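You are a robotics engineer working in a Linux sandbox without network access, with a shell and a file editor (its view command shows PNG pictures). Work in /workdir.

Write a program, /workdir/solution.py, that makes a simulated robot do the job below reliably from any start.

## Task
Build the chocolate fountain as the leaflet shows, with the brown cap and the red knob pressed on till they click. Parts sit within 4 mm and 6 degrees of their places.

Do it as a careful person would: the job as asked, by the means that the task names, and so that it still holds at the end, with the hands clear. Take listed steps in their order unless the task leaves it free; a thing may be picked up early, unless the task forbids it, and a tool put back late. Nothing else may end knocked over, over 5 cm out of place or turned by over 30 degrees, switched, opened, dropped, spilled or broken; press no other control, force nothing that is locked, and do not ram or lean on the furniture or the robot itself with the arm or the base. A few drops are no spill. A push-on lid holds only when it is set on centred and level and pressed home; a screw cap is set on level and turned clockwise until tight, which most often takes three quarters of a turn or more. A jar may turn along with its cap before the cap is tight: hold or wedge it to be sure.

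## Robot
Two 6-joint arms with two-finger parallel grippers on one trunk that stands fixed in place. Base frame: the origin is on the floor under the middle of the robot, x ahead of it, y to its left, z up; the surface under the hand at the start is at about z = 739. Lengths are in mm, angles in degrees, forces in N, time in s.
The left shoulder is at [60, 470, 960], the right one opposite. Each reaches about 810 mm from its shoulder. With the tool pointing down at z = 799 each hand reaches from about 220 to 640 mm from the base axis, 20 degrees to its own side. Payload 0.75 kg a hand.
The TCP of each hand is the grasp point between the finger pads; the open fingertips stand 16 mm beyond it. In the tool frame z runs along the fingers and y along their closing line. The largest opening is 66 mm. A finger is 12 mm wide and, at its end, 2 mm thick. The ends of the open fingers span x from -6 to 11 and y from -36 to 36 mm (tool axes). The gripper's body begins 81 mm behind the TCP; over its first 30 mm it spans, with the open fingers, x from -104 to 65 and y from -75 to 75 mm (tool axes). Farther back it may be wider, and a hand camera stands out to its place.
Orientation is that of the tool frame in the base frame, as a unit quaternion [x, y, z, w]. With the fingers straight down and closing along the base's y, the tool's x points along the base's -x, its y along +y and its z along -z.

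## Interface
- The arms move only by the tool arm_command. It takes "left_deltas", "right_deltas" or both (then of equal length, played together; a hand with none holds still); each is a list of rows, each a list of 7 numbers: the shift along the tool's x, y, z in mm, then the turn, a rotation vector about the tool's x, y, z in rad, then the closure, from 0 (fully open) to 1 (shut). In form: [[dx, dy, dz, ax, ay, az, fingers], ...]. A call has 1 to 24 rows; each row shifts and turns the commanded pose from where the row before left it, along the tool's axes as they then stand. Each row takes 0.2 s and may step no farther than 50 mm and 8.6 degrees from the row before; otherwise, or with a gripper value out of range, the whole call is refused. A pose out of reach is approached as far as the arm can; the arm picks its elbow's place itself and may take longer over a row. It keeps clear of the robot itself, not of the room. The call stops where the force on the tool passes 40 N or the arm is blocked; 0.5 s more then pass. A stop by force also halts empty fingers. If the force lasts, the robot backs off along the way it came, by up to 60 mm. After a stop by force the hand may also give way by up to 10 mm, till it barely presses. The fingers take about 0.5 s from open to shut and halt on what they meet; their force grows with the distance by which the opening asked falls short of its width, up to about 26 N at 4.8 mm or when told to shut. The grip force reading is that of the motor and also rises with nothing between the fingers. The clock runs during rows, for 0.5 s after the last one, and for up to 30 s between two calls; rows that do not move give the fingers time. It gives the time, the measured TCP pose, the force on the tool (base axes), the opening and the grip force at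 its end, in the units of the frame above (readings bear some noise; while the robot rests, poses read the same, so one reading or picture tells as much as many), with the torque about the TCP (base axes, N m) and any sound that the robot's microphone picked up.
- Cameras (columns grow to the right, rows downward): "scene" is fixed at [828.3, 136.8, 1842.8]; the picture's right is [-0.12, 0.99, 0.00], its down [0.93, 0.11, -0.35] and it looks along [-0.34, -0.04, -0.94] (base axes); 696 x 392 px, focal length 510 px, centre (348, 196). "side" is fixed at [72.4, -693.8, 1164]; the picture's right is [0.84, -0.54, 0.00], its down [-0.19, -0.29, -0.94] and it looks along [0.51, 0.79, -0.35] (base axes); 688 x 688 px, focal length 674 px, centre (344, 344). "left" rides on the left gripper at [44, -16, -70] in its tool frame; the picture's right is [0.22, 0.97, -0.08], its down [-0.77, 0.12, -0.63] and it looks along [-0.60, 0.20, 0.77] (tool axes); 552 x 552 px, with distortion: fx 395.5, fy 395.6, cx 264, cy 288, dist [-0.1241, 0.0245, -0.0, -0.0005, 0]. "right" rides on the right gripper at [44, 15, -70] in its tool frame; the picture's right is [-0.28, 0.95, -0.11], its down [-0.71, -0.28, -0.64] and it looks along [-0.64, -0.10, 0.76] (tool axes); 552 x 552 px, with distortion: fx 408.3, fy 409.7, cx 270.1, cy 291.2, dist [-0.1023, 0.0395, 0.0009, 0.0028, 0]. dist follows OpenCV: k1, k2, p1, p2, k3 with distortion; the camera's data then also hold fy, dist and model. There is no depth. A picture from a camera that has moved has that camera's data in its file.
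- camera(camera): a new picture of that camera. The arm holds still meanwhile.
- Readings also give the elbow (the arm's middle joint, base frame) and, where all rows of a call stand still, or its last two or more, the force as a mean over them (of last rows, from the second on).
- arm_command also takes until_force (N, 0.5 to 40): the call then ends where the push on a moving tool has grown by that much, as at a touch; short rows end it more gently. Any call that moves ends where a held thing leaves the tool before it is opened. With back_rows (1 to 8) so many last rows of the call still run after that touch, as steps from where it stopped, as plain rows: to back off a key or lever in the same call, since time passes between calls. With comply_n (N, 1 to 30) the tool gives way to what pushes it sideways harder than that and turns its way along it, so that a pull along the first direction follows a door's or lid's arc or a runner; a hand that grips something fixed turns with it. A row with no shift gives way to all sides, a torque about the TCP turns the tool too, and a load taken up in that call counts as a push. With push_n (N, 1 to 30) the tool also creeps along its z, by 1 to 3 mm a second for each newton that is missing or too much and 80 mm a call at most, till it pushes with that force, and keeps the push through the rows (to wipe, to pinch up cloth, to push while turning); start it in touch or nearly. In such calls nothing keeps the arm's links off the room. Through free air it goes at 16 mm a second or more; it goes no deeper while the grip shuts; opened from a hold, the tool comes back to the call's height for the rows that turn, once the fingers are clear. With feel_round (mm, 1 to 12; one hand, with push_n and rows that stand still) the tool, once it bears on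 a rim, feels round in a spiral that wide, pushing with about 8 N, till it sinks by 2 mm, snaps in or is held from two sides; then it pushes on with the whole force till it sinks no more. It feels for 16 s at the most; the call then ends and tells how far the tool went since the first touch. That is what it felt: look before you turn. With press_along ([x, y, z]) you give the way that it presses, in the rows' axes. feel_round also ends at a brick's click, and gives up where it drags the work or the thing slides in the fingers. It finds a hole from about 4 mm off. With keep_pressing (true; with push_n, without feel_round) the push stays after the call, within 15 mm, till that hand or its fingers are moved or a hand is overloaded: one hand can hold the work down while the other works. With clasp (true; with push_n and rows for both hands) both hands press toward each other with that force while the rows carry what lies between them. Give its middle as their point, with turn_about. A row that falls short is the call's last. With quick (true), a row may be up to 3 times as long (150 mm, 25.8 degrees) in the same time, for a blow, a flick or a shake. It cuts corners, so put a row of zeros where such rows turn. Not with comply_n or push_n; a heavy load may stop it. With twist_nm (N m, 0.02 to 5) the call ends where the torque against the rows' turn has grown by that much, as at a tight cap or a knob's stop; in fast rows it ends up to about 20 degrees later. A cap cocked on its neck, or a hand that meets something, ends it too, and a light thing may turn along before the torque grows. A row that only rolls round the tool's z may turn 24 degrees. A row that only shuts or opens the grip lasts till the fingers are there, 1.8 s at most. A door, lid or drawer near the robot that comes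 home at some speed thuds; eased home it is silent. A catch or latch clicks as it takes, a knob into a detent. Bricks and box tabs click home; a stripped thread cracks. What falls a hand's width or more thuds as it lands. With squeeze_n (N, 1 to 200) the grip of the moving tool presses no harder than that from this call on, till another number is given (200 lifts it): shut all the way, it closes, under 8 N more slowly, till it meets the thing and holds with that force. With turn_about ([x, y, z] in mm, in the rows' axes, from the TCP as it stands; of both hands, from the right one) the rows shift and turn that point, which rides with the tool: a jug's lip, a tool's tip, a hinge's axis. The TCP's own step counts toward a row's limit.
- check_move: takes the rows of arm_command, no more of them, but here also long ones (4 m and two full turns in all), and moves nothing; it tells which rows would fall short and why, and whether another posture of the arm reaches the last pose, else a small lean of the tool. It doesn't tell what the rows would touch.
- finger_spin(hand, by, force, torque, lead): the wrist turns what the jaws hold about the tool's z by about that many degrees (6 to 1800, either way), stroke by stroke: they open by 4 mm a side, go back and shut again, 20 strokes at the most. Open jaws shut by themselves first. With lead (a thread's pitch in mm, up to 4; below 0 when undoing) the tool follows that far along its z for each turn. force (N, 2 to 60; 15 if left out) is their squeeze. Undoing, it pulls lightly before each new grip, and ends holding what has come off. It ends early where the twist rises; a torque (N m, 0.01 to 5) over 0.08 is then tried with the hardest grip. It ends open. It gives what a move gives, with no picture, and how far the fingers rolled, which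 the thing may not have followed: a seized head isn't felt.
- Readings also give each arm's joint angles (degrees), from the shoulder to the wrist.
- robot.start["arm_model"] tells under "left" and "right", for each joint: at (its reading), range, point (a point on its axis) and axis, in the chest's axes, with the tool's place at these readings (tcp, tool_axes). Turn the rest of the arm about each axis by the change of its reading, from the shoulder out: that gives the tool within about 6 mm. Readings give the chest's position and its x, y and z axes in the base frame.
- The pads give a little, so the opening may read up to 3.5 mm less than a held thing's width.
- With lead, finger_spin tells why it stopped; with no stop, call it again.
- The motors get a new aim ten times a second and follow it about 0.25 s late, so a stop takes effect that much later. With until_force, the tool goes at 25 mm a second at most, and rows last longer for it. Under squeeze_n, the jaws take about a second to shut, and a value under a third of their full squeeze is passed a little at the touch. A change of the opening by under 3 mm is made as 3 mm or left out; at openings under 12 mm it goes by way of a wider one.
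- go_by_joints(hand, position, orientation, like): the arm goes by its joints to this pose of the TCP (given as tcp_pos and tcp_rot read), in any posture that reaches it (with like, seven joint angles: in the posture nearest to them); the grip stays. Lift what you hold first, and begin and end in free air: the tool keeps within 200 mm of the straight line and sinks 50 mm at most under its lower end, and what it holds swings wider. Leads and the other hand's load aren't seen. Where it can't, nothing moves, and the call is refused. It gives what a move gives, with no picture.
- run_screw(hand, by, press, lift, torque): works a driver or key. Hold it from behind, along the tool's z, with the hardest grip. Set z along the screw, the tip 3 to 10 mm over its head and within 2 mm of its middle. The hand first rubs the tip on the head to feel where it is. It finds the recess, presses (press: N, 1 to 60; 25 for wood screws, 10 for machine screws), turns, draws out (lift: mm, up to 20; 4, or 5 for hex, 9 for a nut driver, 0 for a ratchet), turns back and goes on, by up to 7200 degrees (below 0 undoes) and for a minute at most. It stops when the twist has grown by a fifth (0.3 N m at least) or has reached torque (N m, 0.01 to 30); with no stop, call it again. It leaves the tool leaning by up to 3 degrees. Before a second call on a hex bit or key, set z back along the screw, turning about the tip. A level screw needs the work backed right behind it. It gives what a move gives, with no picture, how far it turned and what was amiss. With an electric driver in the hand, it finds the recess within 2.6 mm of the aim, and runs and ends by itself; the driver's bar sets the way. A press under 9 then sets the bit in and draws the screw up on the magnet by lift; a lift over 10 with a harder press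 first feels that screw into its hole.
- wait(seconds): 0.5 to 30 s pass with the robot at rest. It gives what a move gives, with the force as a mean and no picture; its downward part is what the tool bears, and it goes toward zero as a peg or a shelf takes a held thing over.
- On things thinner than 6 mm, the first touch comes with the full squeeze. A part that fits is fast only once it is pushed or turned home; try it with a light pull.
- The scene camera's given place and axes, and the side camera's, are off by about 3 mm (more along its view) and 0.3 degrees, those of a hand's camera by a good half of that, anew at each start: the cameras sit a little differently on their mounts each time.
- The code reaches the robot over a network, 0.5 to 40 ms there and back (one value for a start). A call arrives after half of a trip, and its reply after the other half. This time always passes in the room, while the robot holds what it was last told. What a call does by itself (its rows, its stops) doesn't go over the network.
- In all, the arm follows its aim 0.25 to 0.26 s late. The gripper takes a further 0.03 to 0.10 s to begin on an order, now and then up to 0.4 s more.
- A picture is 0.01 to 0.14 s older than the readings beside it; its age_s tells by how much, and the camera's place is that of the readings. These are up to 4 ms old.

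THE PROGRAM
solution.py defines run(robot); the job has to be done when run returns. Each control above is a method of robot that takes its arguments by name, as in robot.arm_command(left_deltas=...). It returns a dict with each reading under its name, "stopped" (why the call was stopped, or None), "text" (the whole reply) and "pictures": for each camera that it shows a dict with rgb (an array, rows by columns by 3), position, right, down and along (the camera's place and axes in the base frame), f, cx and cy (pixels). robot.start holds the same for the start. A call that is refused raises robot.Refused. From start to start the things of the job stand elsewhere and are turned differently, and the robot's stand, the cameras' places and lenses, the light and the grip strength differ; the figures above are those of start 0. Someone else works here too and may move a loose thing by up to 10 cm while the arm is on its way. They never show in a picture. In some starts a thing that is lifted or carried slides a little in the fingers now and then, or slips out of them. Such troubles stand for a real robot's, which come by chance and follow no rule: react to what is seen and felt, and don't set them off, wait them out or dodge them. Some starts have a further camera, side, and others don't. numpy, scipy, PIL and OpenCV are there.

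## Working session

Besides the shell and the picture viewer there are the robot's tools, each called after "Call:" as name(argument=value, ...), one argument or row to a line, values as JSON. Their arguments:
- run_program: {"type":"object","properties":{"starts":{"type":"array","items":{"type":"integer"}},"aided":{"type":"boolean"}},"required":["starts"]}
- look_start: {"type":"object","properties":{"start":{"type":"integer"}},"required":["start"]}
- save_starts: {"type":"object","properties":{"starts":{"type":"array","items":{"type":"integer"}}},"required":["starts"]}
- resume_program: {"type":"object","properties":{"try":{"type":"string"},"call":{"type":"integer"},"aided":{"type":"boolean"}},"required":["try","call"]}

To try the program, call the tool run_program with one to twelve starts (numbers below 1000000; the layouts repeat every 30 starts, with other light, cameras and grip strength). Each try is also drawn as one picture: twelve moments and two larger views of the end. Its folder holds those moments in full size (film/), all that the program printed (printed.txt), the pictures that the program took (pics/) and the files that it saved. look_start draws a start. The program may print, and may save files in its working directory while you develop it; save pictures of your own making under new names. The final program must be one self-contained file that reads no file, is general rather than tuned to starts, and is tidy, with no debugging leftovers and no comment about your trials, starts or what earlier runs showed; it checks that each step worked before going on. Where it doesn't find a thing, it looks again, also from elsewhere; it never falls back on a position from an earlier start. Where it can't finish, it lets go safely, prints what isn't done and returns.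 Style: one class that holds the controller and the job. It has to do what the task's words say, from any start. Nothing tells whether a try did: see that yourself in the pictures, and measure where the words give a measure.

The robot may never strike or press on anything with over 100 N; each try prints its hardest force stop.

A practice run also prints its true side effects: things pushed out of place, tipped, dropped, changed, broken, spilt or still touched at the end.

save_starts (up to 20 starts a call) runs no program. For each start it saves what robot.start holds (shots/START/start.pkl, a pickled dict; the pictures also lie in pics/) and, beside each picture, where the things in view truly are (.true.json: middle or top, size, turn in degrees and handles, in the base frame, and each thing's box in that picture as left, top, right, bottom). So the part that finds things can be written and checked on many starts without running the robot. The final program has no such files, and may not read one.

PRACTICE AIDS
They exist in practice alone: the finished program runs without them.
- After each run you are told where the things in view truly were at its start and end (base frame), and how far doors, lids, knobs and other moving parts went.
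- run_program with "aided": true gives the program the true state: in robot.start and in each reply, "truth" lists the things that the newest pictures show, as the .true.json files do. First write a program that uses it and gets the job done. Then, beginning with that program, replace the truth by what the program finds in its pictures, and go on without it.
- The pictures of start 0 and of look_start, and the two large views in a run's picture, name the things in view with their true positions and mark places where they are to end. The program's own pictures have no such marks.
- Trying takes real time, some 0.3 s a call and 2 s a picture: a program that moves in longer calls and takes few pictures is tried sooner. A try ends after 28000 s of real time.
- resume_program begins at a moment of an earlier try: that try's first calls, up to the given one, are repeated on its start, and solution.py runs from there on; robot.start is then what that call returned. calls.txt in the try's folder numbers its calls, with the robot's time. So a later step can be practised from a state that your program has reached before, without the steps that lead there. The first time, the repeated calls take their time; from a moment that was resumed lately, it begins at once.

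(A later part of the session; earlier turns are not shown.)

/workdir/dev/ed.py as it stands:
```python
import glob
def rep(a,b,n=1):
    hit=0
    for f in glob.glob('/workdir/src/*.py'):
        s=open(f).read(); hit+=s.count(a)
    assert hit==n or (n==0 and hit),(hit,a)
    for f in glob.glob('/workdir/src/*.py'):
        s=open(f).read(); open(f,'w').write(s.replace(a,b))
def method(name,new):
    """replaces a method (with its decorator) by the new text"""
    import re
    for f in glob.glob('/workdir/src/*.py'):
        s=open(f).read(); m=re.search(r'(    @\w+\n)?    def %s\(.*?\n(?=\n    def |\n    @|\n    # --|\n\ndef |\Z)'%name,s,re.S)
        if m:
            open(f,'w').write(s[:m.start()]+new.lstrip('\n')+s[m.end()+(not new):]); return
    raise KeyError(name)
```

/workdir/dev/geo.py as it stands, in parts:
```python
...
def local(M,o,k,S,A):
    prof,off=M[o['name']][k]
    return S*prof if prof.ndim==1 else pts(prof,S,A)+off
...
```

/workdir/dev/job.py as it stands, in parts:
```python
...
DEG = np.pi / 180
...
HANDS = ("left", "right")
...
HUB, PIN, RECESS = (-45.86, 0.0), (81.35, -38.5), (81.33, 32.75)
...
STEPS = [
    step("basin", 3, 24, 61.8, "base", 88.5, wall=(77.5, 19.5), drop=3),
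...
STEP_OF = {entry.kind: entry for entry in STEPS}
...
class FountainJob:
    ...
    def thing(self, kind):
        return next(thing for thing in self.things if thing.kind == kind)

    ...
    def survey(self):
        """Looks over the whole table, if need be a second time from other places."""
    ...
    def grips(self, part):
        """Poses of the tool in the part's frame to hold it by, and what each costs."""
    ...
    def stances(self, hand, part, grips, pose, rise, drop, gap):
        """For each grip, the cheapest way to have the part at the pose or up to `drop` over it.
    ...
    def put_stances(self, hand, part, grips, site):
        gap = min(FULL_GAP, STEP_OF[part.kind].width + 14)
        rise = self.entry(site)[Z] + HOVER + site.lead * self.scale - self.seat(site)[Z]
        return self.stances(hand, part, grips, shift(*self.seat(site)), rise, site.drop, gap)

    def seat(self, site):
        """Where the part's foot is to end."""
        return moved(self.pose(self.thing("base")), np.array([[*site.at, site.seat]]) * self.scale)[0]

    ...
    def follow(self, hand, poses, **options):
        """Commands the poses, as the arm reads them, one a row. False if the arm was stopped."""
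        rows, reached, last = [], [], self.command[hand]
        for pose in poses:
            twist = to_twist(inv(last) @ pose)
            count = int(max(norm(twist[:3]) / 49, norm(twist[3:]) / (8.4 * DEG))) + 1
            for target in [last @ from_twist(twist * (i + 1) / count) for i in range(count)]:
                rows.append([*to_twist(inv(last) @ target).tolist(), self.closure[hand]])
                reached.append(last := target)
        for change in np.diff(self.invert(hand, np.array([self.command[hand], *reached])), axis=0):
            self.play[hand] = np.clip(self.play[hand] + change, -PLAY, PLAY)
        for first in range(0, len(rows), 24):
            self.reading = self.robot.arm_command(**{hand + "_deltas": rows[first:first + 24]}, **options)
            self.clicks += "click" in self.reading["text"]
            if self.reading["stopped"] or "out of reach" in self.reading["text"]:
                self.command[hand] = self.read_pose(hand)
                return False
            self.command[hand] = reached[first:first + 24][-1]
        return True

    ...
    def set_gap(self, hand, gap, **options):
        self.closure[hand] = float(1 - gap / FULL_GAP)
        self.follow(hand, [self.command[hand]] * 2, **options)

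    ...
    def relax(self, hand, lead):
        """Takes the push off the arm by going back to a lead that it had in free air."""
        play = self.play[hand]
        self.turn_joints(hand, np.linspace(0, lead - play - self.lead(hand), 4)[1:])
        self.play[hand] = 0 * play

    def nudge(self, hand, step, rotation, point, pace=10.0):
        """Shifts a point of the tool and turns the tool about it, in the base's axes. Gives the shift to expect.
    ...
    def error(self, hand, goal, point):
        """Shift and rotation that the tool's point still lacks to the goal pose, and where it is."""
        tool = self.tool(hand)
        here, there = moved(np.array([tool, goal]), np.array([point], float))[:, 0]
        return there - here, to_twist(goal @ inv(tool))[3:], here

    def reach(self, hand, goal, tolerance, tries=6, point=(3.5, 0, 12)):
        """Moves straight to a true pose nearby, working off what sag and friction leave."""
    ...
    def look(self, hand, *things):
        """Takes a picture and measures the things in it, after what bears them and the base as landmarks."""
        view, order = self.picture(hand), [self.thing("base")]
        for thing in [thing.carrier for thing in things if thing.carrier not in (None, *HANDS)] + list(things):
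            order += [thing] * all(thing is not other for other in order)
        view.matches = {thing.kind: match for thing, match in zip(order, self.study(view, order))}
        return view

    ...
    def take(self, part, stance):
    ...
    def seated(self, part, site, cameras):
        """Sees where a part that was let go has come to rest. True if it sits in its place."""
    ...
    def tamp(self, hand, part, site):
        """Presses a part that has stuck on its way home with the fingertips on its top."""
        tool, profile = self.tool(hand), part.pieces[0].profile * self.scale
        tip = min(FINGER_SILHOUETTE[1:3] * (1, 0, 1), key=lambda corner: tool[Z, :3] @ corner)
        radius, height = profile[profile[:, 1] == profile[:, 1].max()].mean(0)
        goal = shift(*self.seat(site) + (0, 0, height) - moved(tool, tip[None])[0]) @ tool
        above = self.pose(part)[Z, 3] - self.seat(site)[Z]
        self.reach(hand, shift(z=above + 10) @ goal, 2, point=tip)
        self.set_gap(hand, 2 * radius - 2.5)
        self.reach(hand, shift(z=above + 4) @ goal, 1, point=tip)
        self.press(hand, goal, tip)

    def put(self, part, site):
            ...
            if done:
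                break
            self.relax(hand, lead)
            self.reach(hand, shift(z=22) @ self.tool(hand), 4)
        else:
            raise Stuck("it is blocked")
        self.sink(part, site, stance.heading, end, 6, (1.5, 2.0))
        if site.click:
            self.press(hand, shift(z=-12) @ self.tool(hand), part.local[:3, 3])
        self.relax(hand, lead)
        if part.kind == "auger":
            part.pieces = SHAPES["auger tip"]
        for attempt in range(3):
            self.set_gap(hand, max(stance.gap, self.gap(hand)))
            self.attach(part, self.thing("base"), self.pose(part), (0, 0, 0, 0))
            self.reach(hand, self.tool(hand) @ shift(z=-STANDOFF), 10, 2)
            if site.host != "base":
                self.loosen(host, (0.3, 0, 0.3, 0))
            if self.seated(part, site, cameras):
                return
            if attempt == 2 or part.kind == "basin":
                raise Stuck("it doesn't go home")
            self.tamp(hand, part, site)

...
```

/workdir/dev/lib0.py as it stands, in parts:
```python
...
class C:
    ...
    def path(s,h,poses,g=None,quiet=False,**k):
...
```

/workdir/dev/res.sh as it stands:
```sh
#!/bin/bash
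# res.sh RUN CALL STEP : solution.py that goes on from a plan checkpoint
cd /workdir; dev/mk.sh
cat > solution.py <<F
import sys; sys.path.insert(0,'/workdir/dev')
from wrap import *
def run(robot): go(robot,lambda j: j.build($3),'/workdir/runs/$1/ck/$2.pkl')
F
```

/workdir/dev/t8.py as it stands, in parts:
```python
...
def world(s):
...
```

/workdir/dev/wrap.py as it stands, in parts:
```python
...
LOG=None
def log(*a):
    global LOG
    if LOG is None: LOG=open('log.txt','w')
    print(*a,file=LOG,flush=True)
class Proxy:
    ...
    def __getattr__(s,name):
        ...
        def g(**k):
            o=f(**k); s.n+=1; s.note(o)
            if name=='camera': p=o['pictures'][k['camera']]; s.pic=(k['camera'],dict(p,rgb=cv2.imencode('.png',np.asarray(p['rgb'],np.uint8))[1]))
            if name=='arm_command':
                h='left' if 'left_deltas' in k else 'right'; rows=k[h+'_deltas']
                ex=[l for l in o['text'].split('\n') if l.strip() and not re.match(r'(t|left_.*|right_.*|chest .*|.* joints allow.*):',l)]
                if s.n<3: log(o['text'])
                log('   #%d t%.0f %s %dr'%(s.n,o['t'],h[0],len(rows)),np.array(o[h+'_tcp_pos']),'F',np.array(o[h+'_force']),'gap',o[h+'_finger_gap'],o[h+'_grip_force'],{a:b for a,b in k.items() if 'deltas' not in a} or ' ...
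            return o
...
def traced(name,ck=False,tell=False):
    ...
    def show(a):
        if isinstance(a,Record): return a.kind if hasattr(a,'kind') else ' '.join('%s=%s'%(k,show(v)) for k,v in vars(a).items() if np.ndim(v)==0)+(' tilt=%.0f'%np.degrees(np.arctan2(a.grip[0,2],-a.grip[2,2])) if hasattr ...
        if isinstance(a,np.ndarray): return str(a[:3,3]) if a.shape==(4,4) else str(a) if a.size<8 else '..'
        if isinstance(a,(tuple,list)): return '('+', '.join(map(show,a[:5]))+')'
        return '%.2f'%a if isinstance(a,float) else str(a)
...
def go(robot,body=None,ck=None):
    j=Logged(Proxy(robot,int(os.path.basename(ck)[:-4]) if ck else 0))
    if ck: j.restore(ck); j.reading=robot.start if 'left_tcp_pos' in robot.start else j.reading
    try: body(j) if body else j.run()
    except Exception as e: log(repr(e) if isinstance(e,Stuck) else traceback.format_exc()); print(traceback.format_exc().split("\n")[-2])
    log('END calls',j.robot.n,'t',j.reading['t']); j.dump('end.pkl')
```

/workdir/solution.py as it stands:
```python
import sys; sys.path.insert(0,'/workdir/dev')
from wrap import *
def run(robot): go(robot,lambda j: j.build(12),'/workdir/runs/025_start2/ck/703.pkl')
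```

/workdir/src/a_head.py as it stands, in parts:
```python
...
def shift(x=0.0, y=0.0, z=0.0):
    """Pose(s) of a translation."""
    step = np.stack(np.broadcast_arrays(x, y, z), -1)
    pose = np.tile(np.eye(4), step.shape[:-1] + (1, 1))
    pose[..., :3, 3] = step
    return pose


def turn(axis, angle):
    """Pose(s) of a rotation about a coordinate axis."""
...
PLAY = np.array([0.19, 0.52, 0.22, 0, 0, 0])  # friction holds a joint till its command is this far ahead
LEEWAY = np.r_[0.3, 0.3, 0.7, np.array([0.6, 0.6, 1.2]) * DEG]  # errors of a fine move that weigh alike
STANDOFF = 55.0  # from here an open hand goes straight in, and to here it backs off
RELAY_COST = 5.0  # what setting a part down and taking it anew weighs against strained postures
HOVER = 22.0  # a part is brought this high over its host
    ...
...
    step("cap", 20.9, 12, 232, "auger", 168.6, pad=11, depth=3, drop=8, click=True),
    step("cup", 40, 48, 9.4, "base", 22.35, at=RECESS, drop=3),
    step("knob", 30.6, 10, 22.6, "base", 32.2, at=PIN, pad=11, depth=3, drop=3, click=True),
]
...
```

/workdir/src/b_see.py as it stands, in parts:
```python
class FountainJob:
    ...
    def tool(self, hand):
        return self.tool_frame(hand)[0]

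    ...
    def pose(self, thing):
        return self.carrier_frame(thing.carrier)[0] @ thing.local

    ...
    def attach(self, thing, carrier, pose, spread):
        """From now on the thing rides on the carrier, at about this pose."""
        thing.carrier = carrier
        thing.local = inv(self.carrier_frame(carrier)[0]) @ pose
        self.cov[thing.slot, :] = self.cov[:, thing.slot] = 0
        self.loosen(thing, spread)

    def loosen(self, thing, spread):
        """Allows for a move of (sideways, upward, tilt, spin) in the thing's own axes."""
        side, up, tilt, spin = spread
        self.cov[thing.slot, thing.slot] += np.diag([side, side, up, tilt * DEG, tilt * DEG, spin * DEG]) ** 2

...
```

```bash
cd /workdir/dev; python3 - <<'E'
from ed import *
s=open('wrap.py').read()
s=s.replace("        if isinstance(a,Record): return a.kind","        if isinstance(a,Record) and hasattr(a,'camera'): return 'view'\n        if isinstance(a,Record): return a.kind").replace("print(*a,file=LOG,flush=True)","print(' '.join(map(str,a)).replace('\\n',' ')[:420],file=LOG,flush=True)").replace("|.* joints allow.*)","|stops so far|.* joints allow.*)").replace("                if s.n<3: log(o['text'])\n","")
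open('wrap.py','w').write(s)
rep('''self.clicks += "click" in self.reading["text"]''','''self.clicks += any(sound in str(self.reading.get("heard")) for sound in ("snap", "click"))''')
rep('''LEEWAY =''','''STIFFNESS = np.array([5000, 4700, 2700, 1500, 3000, 1500])  # N mm for each degree
LEEWAY =''')
rep('12, 232,','12, 234.2,'); rep('10, 22.6,','10, 23,')
method('press','''
    def press(self, hand, goal, point, force):
        """Pushes the tool's point straight down till it bears with that force at the goal, or something clicks."""
        lead, clicks = self.lead(hand), self.clicks
        for _ in range(30):
            step, rotation, here = self.error(hand, goal, point)
            load = self.reading[hand + "_force"][Z]
            if self.clicks > clicks or load > (force if step[Z] > -1.5 else FULL_PUSH) or self.reading["stopped"]:
                break
            jacobian = self.jacobian(hand, here)
            give = jacobian @ (jacobian[Z] / DEG / STIFFNESS) if load > 7 else np.eye(6)[Z]
            self.nudge(hand, step * (0.7, 0.7, 0) - 3 * give[:3], 0.5 * rotation - 3 * give[3:], here, 2)
        self.relax(hand, lead)
''')
rep('self.press(hand, goal, tip)','self.press(hand, goal, tip, FULL_PUSH if site.click else 8)')
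rep('self.set_gap(hand, 2 * radius - 2.5)','self.set_gap(hand, 0 if site.click else 2 * radius - 2.5)')
rep('shift(z=-12) @ self.tool(hand), part.local[:3, 3])','shift(z=self.seat(site)[Z] - self.pose(part)[Z, 3] - 4) @ self.tool(hand), part.local[:3, 3], 0)')
rep('''            if self.seated(part, site, cameras):''','''            if self.seated(part, site, cameras) and (self.clicks > clicks or not site.click):''')
rep('''RELAY_COST = ''','''FULL_PUSH = 34.0
RELAY_COST = ''')
E
./res.sh 026_start2 816 14
```

```text
(no output)
```

Call:
resume_program(
  try="026_start2",
  call=816,
  aided=true,
)

```text
start 2: the program ran to its end; ended at 988 s after 39 calls; force stops 0; side effects: none; picture: runs/027_start2/film.png
truly, at the start (base frame, mm): fountain base middle [463.0, -12.0, 788.0], turned -180.0 degrees; fountain basin middle [417.0, 218.0, 761.0], turned -169.0 degrees; shaft seal middle [278.0, 436.0, 749.0], turned 39.0 degrees; tower tube middle [573.0, 245.0, 809.0], turned 10.0 degrees; long spacer middle [409.0, 426.0, 761.0], turned -147.0 degrees; large tier middle [456.0, -260.0, 758.0], turned -110.0 degrees; short spacer middle [588.0, 442.0, 756.0], turned -38.0 degrees; medium tier middle [391.0, -410.0, 758.0], turned 159.0 degrees; short spacer middle [665.0, 243.0, 756.0], turned -117.0 degrees; small tier middle [667.0, -382.0, 758.0], turned -42.0 degrees; tower crown middle [690.0, -492.0, 757.0], turned 53.0 degrees; white auger middle [559.0, 159.0, 834.0], turned 103.0 degrees; auger guide middle [290.0, -114.0, 759.0], turned -15.0 degrees; skewer cup middle [597.0, -217.0, 778.0], turned 22.0 degrees; auger cap middle [315.0, 9.0, 754.0], turned -1.0 degrees; switch knob middle [309.0, -172.0, 752.0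], turned 27.0 degrees
truly, at the end (base frame, mm): fountain base middle [463.0, -12.0, 788.0], turned -180.0 degrees; fountain basin middle [507.0, -13.0, 822.0], turned 114.0 degrees; shaft seal middle [508.0, -12.0, 814.0], turned -140.0 degrees; tower tube middle [508.0, -12.0, 884.0], turned 14.0 degrees; long spacer middle [509.0, -11.0, 840.0], turned -91.0 degrees; large tier middle [509.0, -12.0, 855.0], turned 168.0 degrees; short spacer middle [507.0, -12.0, 881.0], turned -174.0 degrees; medium tier middle [508.0, -12.0, 891.0], turned 81.0 degrees; short spacer middle [508.0, -13.0, 917.0], turned -114.0 degrees; small tier middle [507.0, -12.0, 929.0], turned -30.0 degrees; tower crown middle [507.0, -13.0, 955.0], turned 82.0 degrees; white auger middle [508.0, -12.0, 903.0], turned 32.0 degrees; auger guide middle [508.0, -12.0, 958.0], turned -149.0 degrees; skewer cup middle [382.0, -46.0, 787.0], turned 47.0 degrees; auger cap middle [508.0, -12.0, 987.0], turned 0.0 degrees; switch knob middle [382.0, 25.0, 776.0], turned -70.0 degrees
```

```bash
cd /workdir; python3 dev/lg.py 027:2 816 | uniq | cut -c1-900;  sed -n '/PRESS/,$p' runs/027_start2/log.txt | grep -v look | grep -E "^   #|PRESS" | cut -c1-100 | head -50
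```

```text
PUT @816 knob knob #819 r: knob 0.77 #821 l: knob 0.84 sp1 su10 [0.1 1.1 -0.6] [0.5 -0.1] #822 r: knob 0.76 (27.8|-2.1,-1.1) (23.9|-1.6,-1.7) (18.4|-0.7,-0.1) (16.0|-0.7,-0.6) (13.4|-0.6,-0.9) #827 l: knob 0.88 #828 r: knob 0.62 (13.4|-0.6,-0.9) (10.8|-0.5,-1.2) (10.7|-0.6,-1.7) (5.8|0.2,0.) #832 l: knob 0.85 #833 r: knob 0.62 (5.8|0.2,0.) (3.2|0.3,-0.) (0.9|0.1,-0.5) (-1.8|0.7,-0.4) (-4.1|0.4,0.2) #838 l: knob 0.86 #839 r: knob 0.72 sp1 su10 [0.2 -0.2 0.3] [-0.8 0.2] (-4.1|0.5,0.2) (-6.6|0.7,0.1)
PRESS @840 right [380.5 31.9 784.] [7.9 -0.1 19.9] 0 <#848 gap 29.4 33.0 heard: snap> #854 l:  #855 r:  -> likeliest 0.82 -> seated True
TRUE knob [-0.3 -1.2 24.] tilt 0 yaw 2 est [-0.4 0.4 23.2] tilt 0.4
END calls 855 t 987.4
  PRESS @840 right [380.5  31.9 784. ] [ 7.9 -0.1 19.9] 0
   #841 t973 r 2r [386.6  23.8 793.3] F [-3.8 -6.2  3.4] gap 29.4 33.1   
   #842 t974 r 2r [387.   24.2 793.2] F [-3.2 -6.   6.3] gap 29.4 33.4   
   #843 t974 r 2r [387.   24.5 793.1] F [-3.4 -5.9  8. ] gap 29.4 33.1   
   #844 t976 r 4r [387.   24.5 793.1] F [-4.7 -9.3 12.1] gap 29.4 33.2   
   #845 t977 r 4r [387.   24.4 793.1] F [-2.9 -4.6 13.8] gap 29.4 33.2   
   #846 t978 r 4r [387.1  24.4 793.1] F [-2.7 -4.7 17.3] gap 29.4 33.3   
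   #847 t980 r 4r [387.   24.2 793.1] F [-0.7 -0.9 18.4] gap 29.4 32.9   
   #848 t981 r 4r [386.7  24.  792.2] F [ 0.3 -0.7 20.2] gap 29.4 33.0   heard: snap
   #849 t982 r 3r [386.5  24.3 791.8] F [1.  7.5 4.7] gap 29.4 33.5   
   #850 t983 r 3r [386.6  24.2 791.9] F [ 0.3 -2.   3.3] gap 29.4 33.1   
   #851 t984 r 2r [386.3  24.2 790.5] F [2.1 2.4 1.6] gap 44.4 0.1   
   #852 t986 r 7r [364.5  23.5 830.3] F [ 3.6  8.7 -2.3] gap 44.4 0.1   
   #853 t987 r 2r [363.   28.4 840.2] F [ 3.2  8.6 -1. ] gap 44.4 0.0   
```

```bash
cd /workdir/dev; export OMP_NUM_THREADS=1; cat > t21.py <<'E'
from t8 import *
for s in map(int,sys.argv[1:]):
    j=world(s); free=list(j.things); parts=[free.pop([t.kind for t in free].index(e.kind)) for e in STEPS]; B=j.thing('base')
    for p,e in zip(parts,STEPS): j.attach(p,B,shift(*j.seat(e)),(1,1,1,0))
    L=B.local; print(s,'yaw',np.degrees(np.arctan2(L[1,0],L[0,0])).round(),'hub',j.seat(STEPS[0])[:2].round())
    def c(i):
        g,c=j.grips(parts[i]); return min(min(x.cost+k for x,k in zip(j.put_stances(h,parts[i],g,STEPS[i]),c)) for h in HANDS)
    for d in ((0,0),(0,35),(0,-35),(-35,0)):
        out=''
        for a in (-60,-40,-25,0,25,40,60):
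            B.local=shift(*d)@L@shift(*HUB)@turn(Z,a)@shift(-HUB[0]); out+='  %d: %.0f/%.0f'%(a,c(13),c(14))
        print('  ',d,out,flush=True)
E
python3 t21.py 1 21 19 > ../tmp/p1.txt & python3 t21.py 24 29 11 > ../tmp/p2.txt; wait; cat ../tmp/p1.txt ../tmp/p2.txt
cat > ../solution.py <<'E'
import sys; sys.path.insert(0,'/workdir/dev')
from wrap import *
def body(j):
    j.survey(); B=j.thing('base'); STEP_OF['base']=step('base',28.7,78,0,floor=62)
    g,c=j.grips(B); st=min(((x.cost+k,x) for h in HANDS for x,k in zip(j.stances(h,B,g,j.pose(B),5,0,56),c)),key=lambda o:o[0])[1]
    st.rise=0; j.take(B,st); h=st.hand
    def tell(w):
        j.look(h); log('BASE',w,[(t['centre'],t['yaw'],t['tilt']) for t in j.robot.truth if 'base' in t['name']],j.pose(B)[:3,3],np.degrees(np.arctan2(j.pose(B)[1,0],j.pose(B)[0,0])),j.reading[h+'_force'],j.reading[h+'_wrist_torque'])
    tell(0); T=j.tool(h); p=j.seat(STEPS[0])
    for a in (-10,-20,-30,-45):
        j.reach(h,shift(*p)@turn(Z,a)@shift(*-p)@T,2,3); j.loosen(B,(1,0,0,5)); tell(a)
    T=j.tool(h)
    for z in (5,15): j.reach(h,shift(z=z)@T,2,4); tell('up')
    j.reach(h,T,2,4); j.reach(h,shift(45,-30)@T,2,5); tell('drag')
    j.set_gap(h,60); j.reach(h,j.tool(h)@shift(z=-60),10,2)
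def run(robot): go(robot,body)
E
```

```text
1 yaw 66.0 hub [534. -68.]
   (0, 0)   -60: inf/inf  -40: 3/inf  -25: 1/inf  0: 0/inf  25: 0/2  40: 0/0  60: 0/0
   (0, 35)   -60: inf/inf  -40: 2/inf  -25: 0/inf  0: 0/inf  25: 0/1  40: 0/0  60: 0/0
   (0, -35)   -60: inf/inf  -40: inf/inf  -25: 1/inf  0: 0/inf  25: 0/2  40: 0/1  60: 0/0
   (-35, 0)   -60: inf/inf  -40: 1/inf  -25: 0/inf  0: 0/inf  25: 0/1  40: 0/0  60: 0/0
21 yaw -35.0 hub [506. 137.]
   (0, 0)   -60: 0/0  -40: 1/0  -25: 5/0  0: inf/3  25: inf/inf  40: 2/inf  60: 0/inf
   (0, 35)   -60: 0/0  -40: 2/0  -25: inf/1  0: inf/inf  25: inf/inf  40: 2/inf  60: 0/inf
   (0, -35)   -60: 0/0  -40: 0/0  -25: 2/0  0: inf/2  25: inf/inf  40: 2/inf  60: 0/inf
   (-35, 0)   -60: 0/0  -40: 0/0  -25: 2/0  0: inf/2  25: 4/inf  40: 1/inf  60: 0/inf
19 yaw -64.0 hub [387. 154.]
   (0, 0)   -60: 0/1  -40: 0/0  -25: 0/0  0: 0/0  25: 1/0  40: 0/1  60: 0/inf
   (0, 35)   -60: 0/1  -40: 0/0  -25: 0/0  0: 0/0  25: 0/1  40: 0/2  60: 0/2
   (0, -35)   -60: 0/1  -40: 0/0  -25: 0/0  0: 0/0  25: 2/0  40: 1/1  60: 0/4
   (-35, 0)   -60: 0/inf  -40: 0/0  -25: 0/0  0: 0/0  25: 0/0  40: 0/1  60: 0/1
24 yaw -1.0 hub [418. 128.]
   (0, 0)   -60: 0/0  -40: 3/0  -25: 3/1  0: 0/inf  25: 0/4  40: 0/1  60: 0/0
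   (0, 35)   -60: 1/0  -40: 5/1  -25: 2/1  0: 0/inf  25: 0/2  40: 0/1  60: 0/1
   (0, -35)   -60: 0/0  -40: 1/0  -25: inf/1  0: 0/5  25: 0/inf  40: 0/3  60: 0/1
   (-35, 0)   -60: 0/0  -40: 1/0  -25: 1/1  0: 0/5  25: 0/2  40: 0/1  60: 0/0
29 yaw 5.0 hub [400. 125.]
   (0, 0)   -60: 1/0  -40: 4/1  -25: 1/1  0: 0/inf  25: 0/1  40: 0/1  60: 0/0
   (0, 35)   -60: 1/0  -40: 2/1  -25: 1/2  0: 0/3  25: 0/1  40: 0/1  60: 0/1
   (0, -35)   -60: 0/0  -40: 3/0  -25: 3/1  0: 0/inf  25: 0/3  40: 0/1  60: 0/0
   (-35, 0)   -60: 0/0  -40: 2/0  -25: 0/1  0: 0/2  25: 0/1  40: 0/0  60: 0/0
11 yaw 102.0 hub [487.   1.]
   (0, 0)   -60: 0/inf  -40: 0/inf  -25: 0/2  0: 0/0  25: 0/0  40: 0/0  60: 0/0
   (0, 35)   -60: 0/inf  -40: 0/7  -25: 0/1  0: 0/0  25: 0/0  40: 0/0  60: 0/0
   (0, -35)   -60: 0/inf  -40: 0/inf  -25: 0/2  0: 0/0  25: 0/0  40: 0/0  60: 0/0
   (-35, 0)   -60: 0/inf  -40: 0/4  -25: 0/1  0: 0/0  25: 0/0  40: 0/0  60: 0/0
```

Call:
run_program(
  starts=[24],
  aided=true,
)

```text
start 24: the program ran to its end; ended at 76 s after 53 calls; force stops 0; side effects: none; picture: runs/028_start24/film.png
truly, at the start (base frame, mm): fountain base middle [464.0, 127.0, 792.0], turned -1.0 degrees; fountain basin middle [388.0, 304.0, 764.0], turned -89.0 degrees; shaft seal middle [331.0, 472.0, 753.0], turned -32.0 degrees; tower tube middle [695.0, 463.0, 813.0], turned 176.0 degrees; long spacer middle [435.0, 454.0, 764.0], turned -46.0 degrees; large tier middle [375.0, -208.0, 762.0], turned 131.0 degrees; short spacer middle [680.0, 352.0, 760.0], turned 93.0 degrees; medium tier middle [481.0, -353.0, 762.0], turned 90.0 degrees; short spacer middle [536.0, 483.0, 760.0], turned 12.0 degrees; small tier middle [614.0, -323.0, 762.0], turned 91.0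 degrees; tower crown middle [416.0, -90.0, 760.0], turned -4.0 degrees; white auger middle [528.0, 334.0, 837.0], turned -35.0 degrees; auger guide middle [294.0, 205.0, 762.0], turned 52.0 degrees; skewer cup middle [543.0, -68.0, 781.0], turned 160.0 degrees; auger cap middle [308.0, -11.0, 758.0], turned 96.0 degrees; switch knob middle [286.0, 95.0, 756.0], turned 91.0 degrees
truly, at the end (base frame, mm): fountain base middle [464.0, 127.0, 792.0], turned -1.0 degrees; fountain basin middle [388.0, 304.0, 764.0], turned -89.0 degrees; shaft seal middle [331.0, 472.0, 753.0], turned -32.0 degrees; tower tube middle [695.0, 463.0, 813.0], turned 176.0 degrees; long spacer middle [435.0, 454.0, 764.0], turned -46.0 degrees; large tier middle [375.0, -208.0, 762.0], turned 131.0 degrees; short spacer middle [680.0, 352.0, 760.0], turned 93.0 degrees; medium tier middle [481.0, -353.0, 762.0], turned 90.0 degrees; short spacer middle [536.0, 483.0, 760.0], turned 12.0 degrees; small tier middle [614.0, -323.0, 762.0], turned 91.0 degrees; tower crown middle [416.0, -90.0, 760.0], turned -4.0 degrees; white auger middle [528.0, 334.0, 837.0], turned -35.0 degrees; auger guide middle [294.0, 205.0, 762.0], turned 52.0 degrees; skewer cup middle [543.0, -68.0, 781.0], turned 160.0 degrees; auger cap middle [308.0, -11.0, 758.0], turned 96.0 degrees; switch knob middle [286.0, 95.0, 756.0], turned 91.0 degrees
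job.Stuck: it is not between the fingers
```

```bash
cd /workdir; grep -E "BASE|STUCK|Error|stopped" runs/028_start24/log.txt | cut -c1-220
```

```text
  STUCK in take it is not between the fingers
```

```bash
cd /workdir; ls; ls dev src; wc -l src/*; cat dev/mk.sh; cat src/a_head.py
```

```text
dev
pics
runs
shots
solution.py
src
start0
tmp
dev:
__pycache__
boxfit.py
ed.py
fing.py
fr.py
geo.py
geo2.py
grip1.py
job.py
kin1.py
lg.py
lib0.py
mk.sh
off.py
plot.py
reach.py
refit.py
res.sh
sheet.py
sol_wrap.py
t1.py
t10.py
t11.py
t12.py
t13.py
t14.py
t15.py
t16.py
t17.py
t18.py
t19.py
t2.py
t20.py
t21.py
t3.py
t4.py
t5.py
t6.py
t7.py
t8.py
t9.py
vis0.py
wrap.py

src:
a_head.py
b_see.py
c_find.py
d_plan.py
e_move.py
f_job.py
  251 src/a_head.py
  465 src/b_see.py
  249 src/c_find.py
  251 src/d_plan.py
  110 src/e_move.py
  218 src/f_job.py
 1544 total
#!/bin/bash
cd /workdir; cat src/[a-z]_*.py > dev/job.py
"""Builds the chocolate fountain with two arms.

The hand cameras find the parts by their outlines. One Kalman filter holds the
poses of all things together with the errors of the arms' readings, and every
picture refines it. Lengths are in mm, angles in degrees, poses are 4 x 4
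matrices and twists are (shift, rotation vector in rad).
"""
from contextlib import suppress
from itertools import combinations, product
from types import SimpleNamespace as Record

import cv2
import numpy as np
from numpy.linalg import inv, norm
from scipy.spatial import ConvexHull
from scipy.spatial.transform import Rotation

X, Y, Z = 0, 1, 2
DEG = np.pi / 180


def shift(x=0.0, y=0.0, z=0.0):
    """Pose(s) of a translation."""
    step = np.stack(np.broadcast_arrays(x, y, z), -1)
    pose = np.tile(np.eye(4), step.shape[:-1] + (1, 1))
    pose[..., :3, 3] = step
    return pose


def turn(axis, angle):
    """Pose(s) of a rotation about a coordinate axis."""
    angle = np.asarray(angle) * DEG
    i, j = (axis + 1) % 3, (axis + 2) % 3
    pose = np.tile(np.eye(4), angle.shape + (1, 1))
    pose[..., i, i] = pose[..., j, j] = np.cos(angle)
    pose[..., j, i] = np.sin(angle)
    pose[..., i, j] = -np.sin(angle)
    return pose


def from_twist(twist):
    pose = shift(*twist[:3])
    pose[:3, :3] = cv2.Rodrigues(np.array(twist[3:6], float))[0]
    return pose


def to_twist(pose):
    return np.r_[pose[:3, 3], Rotation.from_matrix(pose[:3, :3]).as_rotvec()]


def adjoint(pose):
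    """Matrix that takes a twist from the pose's own axes to the outer ones."""
    matrix = np.zeros((6, 6))
    matrix[:3, :3] = matrix[3:, 3:] = pose[:3, :3]
    matrix[:3, 3:] = np.cross(pose[:3, 3], pose[:3, :3].T).T
    return matrix


def moved(pose, points):
    return points @ np.swapaxes(pose[..., :3, :3], -1, -2) + pose[..., None, :3, 3]


def unit(vectors):
    return vectors / (norm(vectors, axis=-1, keepdims=True) + 1e-12)


def wrapped(angle):
    return (angle + 180) % 360 - 180


def lathe(*profile, at=(0, 0), solid=True, pitch=0):
    """A piece turned about z; its (r, z) profile runs outwards, up and inwards.

    One that isn't solid is a hole; one with a pitch is a screw's flight within that profile.
    """
    profile, at = np.array(profile, float), np.r_[at, 0.0]
    (_, low), (radius, high) = profile.min(0), profile.max(0)
    return Record(profile=profile, at=at, solid=solid, pitch=pitch, field=None,
                  extent=at + [(-radius, -radius, low), (radius, radius, high)])


def bore(radius, low, high):
    """Profile of a hole with chamfered ends, from the top down."""
    return (radius + 1, high), (radius, high - 1), (radius, low + 1), (radius + 1, low)


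def ring(inner, outer, height):
    return lathe((inner + 1, 0), (outer, 0), (outer, height), *bore(inner, 0, height))


def tier(rim, low, high):
    return lathe((rim, 0), (low, 6.1), (high, 12.25), (23.5, 18.4), (23.5, 28), *bore(18.7, 15.3, 28), (23.5, 15.3))


def convex(*corners):
    """A convex piece with its face planes and sharp edges."""
    hull = ConvexHull(np.array(corners, float))
    edges = [hull.points[np.delete(hull.simplices[i], k)]
             for (i, k), j in np.ndenumerate(hull.neighbors)
             if i < j and hull.equations[i, :3] @ hull.equations[j, :3] < 0.999]
    return Record(profile=None, planes=np.unique(hull.equations.round(6), axis=0),
                  edges=np.array(edges), faces=hull.points[hull.simplices], solid=True,
                  extent=np.array([hull.min_bound, hull.max_bound]))


def box(xs, ys, zs):
    return convex(*product(xs, ys, zs))


# The arms.
HANDS = ("left", "right")
OTHER = {"left": "right", "right": "left"}
SIDE = {"left": 1, "right": -1}
SHOULDER = {hand: np.array([60.0, 470.0 * SIDE[hand], 960.0]) for hand in HANDS}
UPPER_ARM, FOREARM, WRIST_TO_TCP, ELBOW_OFFSET = 305.85, 300.0, 199.75, 11.23
JOINT_LOW = np.array([-170, -95, 28, -150, 8, -165])
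JOINT_HIGH = np.array([170, 67, 160, 150, 121, 165])
FULL_GAP = 66.0
SAG = 7.0  # the tool comes to rest about this far under its command
PLAY = np.array([0.19, 0.52, 0.22, 0, 0, 0])  # friction holds a joint till its command is this far ahead
STIFFNESS = np.array([5000, 4700, 2700, 1500, 3000, 1500])  # N mm for each degree
LEEWAY = np.r_[0.3, 0.3, 0.7, np.array([0.6, 0.6, 1.2]) * DEG]  # errors of a fine move that weigh alike
STANDOFF = 55.0  # from here an open hand goes straight in, and to here it backs off
FULL_PUSH = 34.0
RELAY_COST = 5.0  # what setting a part down and taking it anew weighs against strained postures
HOVER = 22.0  # a part is brought this high over its host

# The gripper in the tool frame; a finger's y counts outwards from its pad.
FINGER_SILHOUETTE = np.array([(-21.1, 4.87, -40), (-1.29, -0.34, 15.48), (8.62, -0.09, 15.72),
                              (8.11, 2.3, 15.84), (20.17, 24.05, -40)])
FINGER = [
    convex(*product((-2, 9.3), (0, 3), (16,)), (-26, 6, -52), (25, 4, -52), (-26, 28, -52), (24, 30, -52)),
    box((-32, 24), (7, 34), (-72, -43)),
]
PALM = [
    box((-35, 17), (-80, 80), (-100, -72)),
    box((-35, 35), (-36, 36), (-200, -100)),
    convex(*product((-110, -60), (-25, 25), (-140, -92)), *product((-35,), (-25, 25), (-160, -120))),
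]
CAMERA_BODY = box((-23, 23), (-23, 23), (-30, 2))
FOREARM_BODY = box((-34, 34), (-34, 34), (-240, 30))
ROBOT_SHELF = box((-200, 175), (-700, 700), (780, 905))

# How far the readings may be off: joints, arm base, camera mount, and a rest
# that changes with the posture.
JOINT_ERROR = np.array([0.8, 0.8, 0.8, 2.5, 2.5, 2.5]) * DEG
FOOT_ERROR = np.r_[4, 4, 4, np.array([0.4, 0.4, 0.1]) * DEG]
MOUNT_ERROR = np.r_[2, 2, 4, np.full(3, 0.2 * DEG)]
WOBBLE_ERROR = np.r_[np.full(3, 0.35), np.full(3, 0.1 * DEG)]
ARM_ERROR = np.r_[JOINT_ERROR, FOOT_ERROR, MOUNT_ERROR, WOBBLE_ERROR]
JOINTS, FOOT, MOUNT, WOBBLE = (
    {hand: slice(24 * i + k, 24 * i + k + 6) for i, hand in enumerate(HANDS)} for k in (0, 6, 12, 18))
TABLE, SCALE, FIRST_THING = 48, 49, 50

# The things at their nominal size, each standing on z = 0.
HUB, PIN, RECESS = (-45.86, 0.0), (81.35, -38.5), (81.33, 32.75)
SHAPES = {
    "base": [
        lathe((65.3, 22.35), (65.3, 57.2), (61.5, 61.3), (14.35, 61.3), (14.35, 85.8),
              (12.04, 88.5), (7.07, 88.5), (4.5, 78), (0, 78), at=HUB),
        lathe((3.6, 22.35), (3.6, 30.9), (2.5, 32.2), (0, 32.2), at=PIN),
        lathe((21.55, 22.35), (21.54, 22.35), (21.54, 9.4), (0, 9.4), at=RECESS, solid=False),
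        box((-118, 118), (-72.2, 72.2), (2, 22.35)),
    ],
    "basin": [lathe((15.13, 0), (56.3, 0), (75, 11.5), (82.6, 32.4), (79.7, 32.4), (72.7, 13.5),
                    (55.3, 3.1), (15.13, 3.1), (15.13, 0))],
    "seal": [ring(15, 24.06, 9.55)],
    "tube": [lathe((15, 0), (25.8, 0), (25.8, 5), (17.9, 5), (17.9, 128.4), (16.5, 131.2), (14.9, 131.2), (15, 0))],
    "long spacer": [ring(18.7, 23.5, 32.8)],
    "short spacer": [ring(18.7, 23.5, 24.05)],
    "large tier": [tier(63.5, 56.9, 50.6)],
    "medium tier": [tier(50.9, 45.5, 40.4)],
    "small tier": [tier(39.4, 35.15, 31.1)],
    "crown": [lathe((19.8, 0), (23.65, 0), (23.65, 9), (27.95, 25), (24.9, 25), *bore(18.8, 0, 11.3))],
    "auger": [lathe((0, 0), (3.87, 0), (3.87, 166.8), (2.7, 168.6), (0, 168.6)),
              lathe((0, 14), (13.1, 14), (13.1, 120), (0, 120), pitch=18.05)],
    "auger tip": [lathe((3.87, 110), (3.87, 166.8), (2.7, 168.6), (0, 168.6))],
    "guide": [lathe((4.5, 0), (12.8, 0), (12.8, 5.65), (17.5, 5.65), (17.5, 8.4), (9.1, 8.4),
                    (9.1, 28.9), (4.5, 28.9), (4.5, 0))],
    "cap": [lathe((4, 0), (10.45, 0), (10.45, 15.9), (6.75, 20.25), (0, 20.25))],
    "cup": [lathe((0, 0), (20, 0), (20, 67.4), (17, 67.4), (17, 3), (0, 3))],
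    "knob": [lathe((4, 0), (15.3, 0), (15.3, 14.5), (13.6, 16.45), (0, 16.45))],
    "block": [box((-33.7, 33.7), (-33.7, 33.7), (0, 57.1)),
              lathe((14.31, 57.1), (14.3, 57.1), (14.3, 6), (0, 6), solid=False)],
}


def looks(*circles, bright=(0.35, 9), red=(0, 1.35), yaws=(), centre=(0, 0), slides=(0,)):
    """What gives a thing away: its level circles (r, z), with slides squares, and its colour against the table's."""
    return Record(circles=circles, colour=np.array([bright, red]), yaws=yaws, centre=centre, slides=slides)


GRID_CORNER, GRID_SHAPE = np.array([150.0, -700.0]), (390, 740)  # the table in cells of 2 mm
LOOKS = {
    "base": looks((65.3, 57.2), (61.5, 61.3), (13, 87), yaws=range(0, 360, 5), centre=HUB),
    "basin": looks((82.6, 32.4), (79.7, 32.4), (15.13, 3.1)),
    "large tier": looks((63.3, 0), (23.55, 28), (19.6, 28)),
    "tube": looks((25.9, 4.8), (17.9, 131), (15, 131)),
    "cup": looks((20, 0), (20, 67.4), (17, 67.4)),
    "seal": looks((24.06, 9.7), (15.1, 9.7), (24.06, 0), red=(1.7, 9)),
    "knob": looks((15.3, 0), (15.3, 14.5), (13.6, 16.45), red=(1.7, 9)),
    "block": looks((33.7, 57.1), (33.7, 0), red=(1.05, 2), yaws=range(0, 90, 6), slides=range(-28, 29, 4)),
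    "medium tier": looks((50.8, 0), (23.55, 28), (19.6, 28)),
    "small tier": looks((39.3, 0), (23.55, 28), (19.6, 28)),
    "long spacer": looks((23.5, 32.8), (19, 32.8), (23.5, 0), bright=(0, 0.62)),
    "short spacer": looks((23.5, 24.05), (19, 24.05), (23.5, 0), bright=(0, 0.62)),
    "guide": looks((17.5, 8.4), (9.1, 28.9), (4.5, 28.9), bright=(0.95, 9)),
    "cap": looks((10.45, 0), (10.45, 15.9), (6.75, 20.25), bright=(0, 0.65), red=(1.2, 2.4)),
    "crown": looks((27.9, 25), (24.9, 25), (19.2, 9.9), (23.8, 0)),
}

# Where each hand looks over the table from: x, y on its own side, and the tool's outward tilt.
SURVEY = [(220, 330, 0), (220, 140, 0), (350, 130, 0), (470, 170, 12), (360, 320, 0),
          (500, 350, 12), (500, 530, 12), (370, 520, 0), (230, 510, 0)]
SURVEY_HEIGHT, PARKED = 1010.0, (260, 440, 0)


def step(kind, width, grip, seat, host="tube", mouth=131.2, *, pad=8.0, floor=0.0, wall=None, lead=0.0, depth=7.0,
         drop=0.0, at=HUB, click=False):
    """One step of the leaflet.

    The part is taken where it is `width` wide, at its height `grip` but not below `floor`, by the
    pads' point at tool z `pad`; with `wall` (radius, lean) it is pinched there. Its height `lead`
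    meets the `host` at that one's height `mouth`, and its foot ends at the base's point `at` and
    height `seat`. It may slide the last `drop` by itself.
    """
    return Record(**locals())


STEPS = [
    step("basin", 3, 24, 61.8, "base", 88.5, wall=(77.5, 19.5), drop=3),
    step("seal", 9, 6, 65.3, "base", 88.5, wall=(19.5, 0), pad=14, floor=2, depth=3, drop=28),
    step("tube", 35.8, 95, 75, "base", 88.5, pad=4),
    step("long spacer", 47, 25, 80, pad=10, drop=50),
    step("large tier", 47, 25, 97.5, pad=12, floor=17.5, lead=15.3, drop=35),
    step("short spacer", 47, 15, 125.4, drop=20),
    step("medium tier", 47, 25, 134.3, pad=12, floor=17.5, lead=15.3, drop=10),
    step("short spacer", 47, 15, 162.4, drop=10),
    step("small tier", 47, 25, 171.6, pad=12, floor=17.5, lead=15.3, drop=3),
    step("crown", 52, 17, 199.5, depth=4),
    step("auger", 7.7, 158, 76, lead=14, drop=20),
    step("guide", 18.2, 22, 200.6, "auger", 168.6, pad=11, drop=28),
    step("cap", 20.9, 12, 234.2, "auger", 168.6, pad=11, depth=3, drop=8, click=True),
    step("cup", 40, 48, 9.4, "base", 22.35, at=RECESS, drop=3),
    step("knob", 30.6, 10, 23, "base", 32.2, at=PIN, pad=11, depth=3, drop=3, click=True),
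]
STEP_OF = {entry.kind: entry for entry in STEPS}


class Stuck(Exception):
    """A move or a step can't be done as planned."""
```

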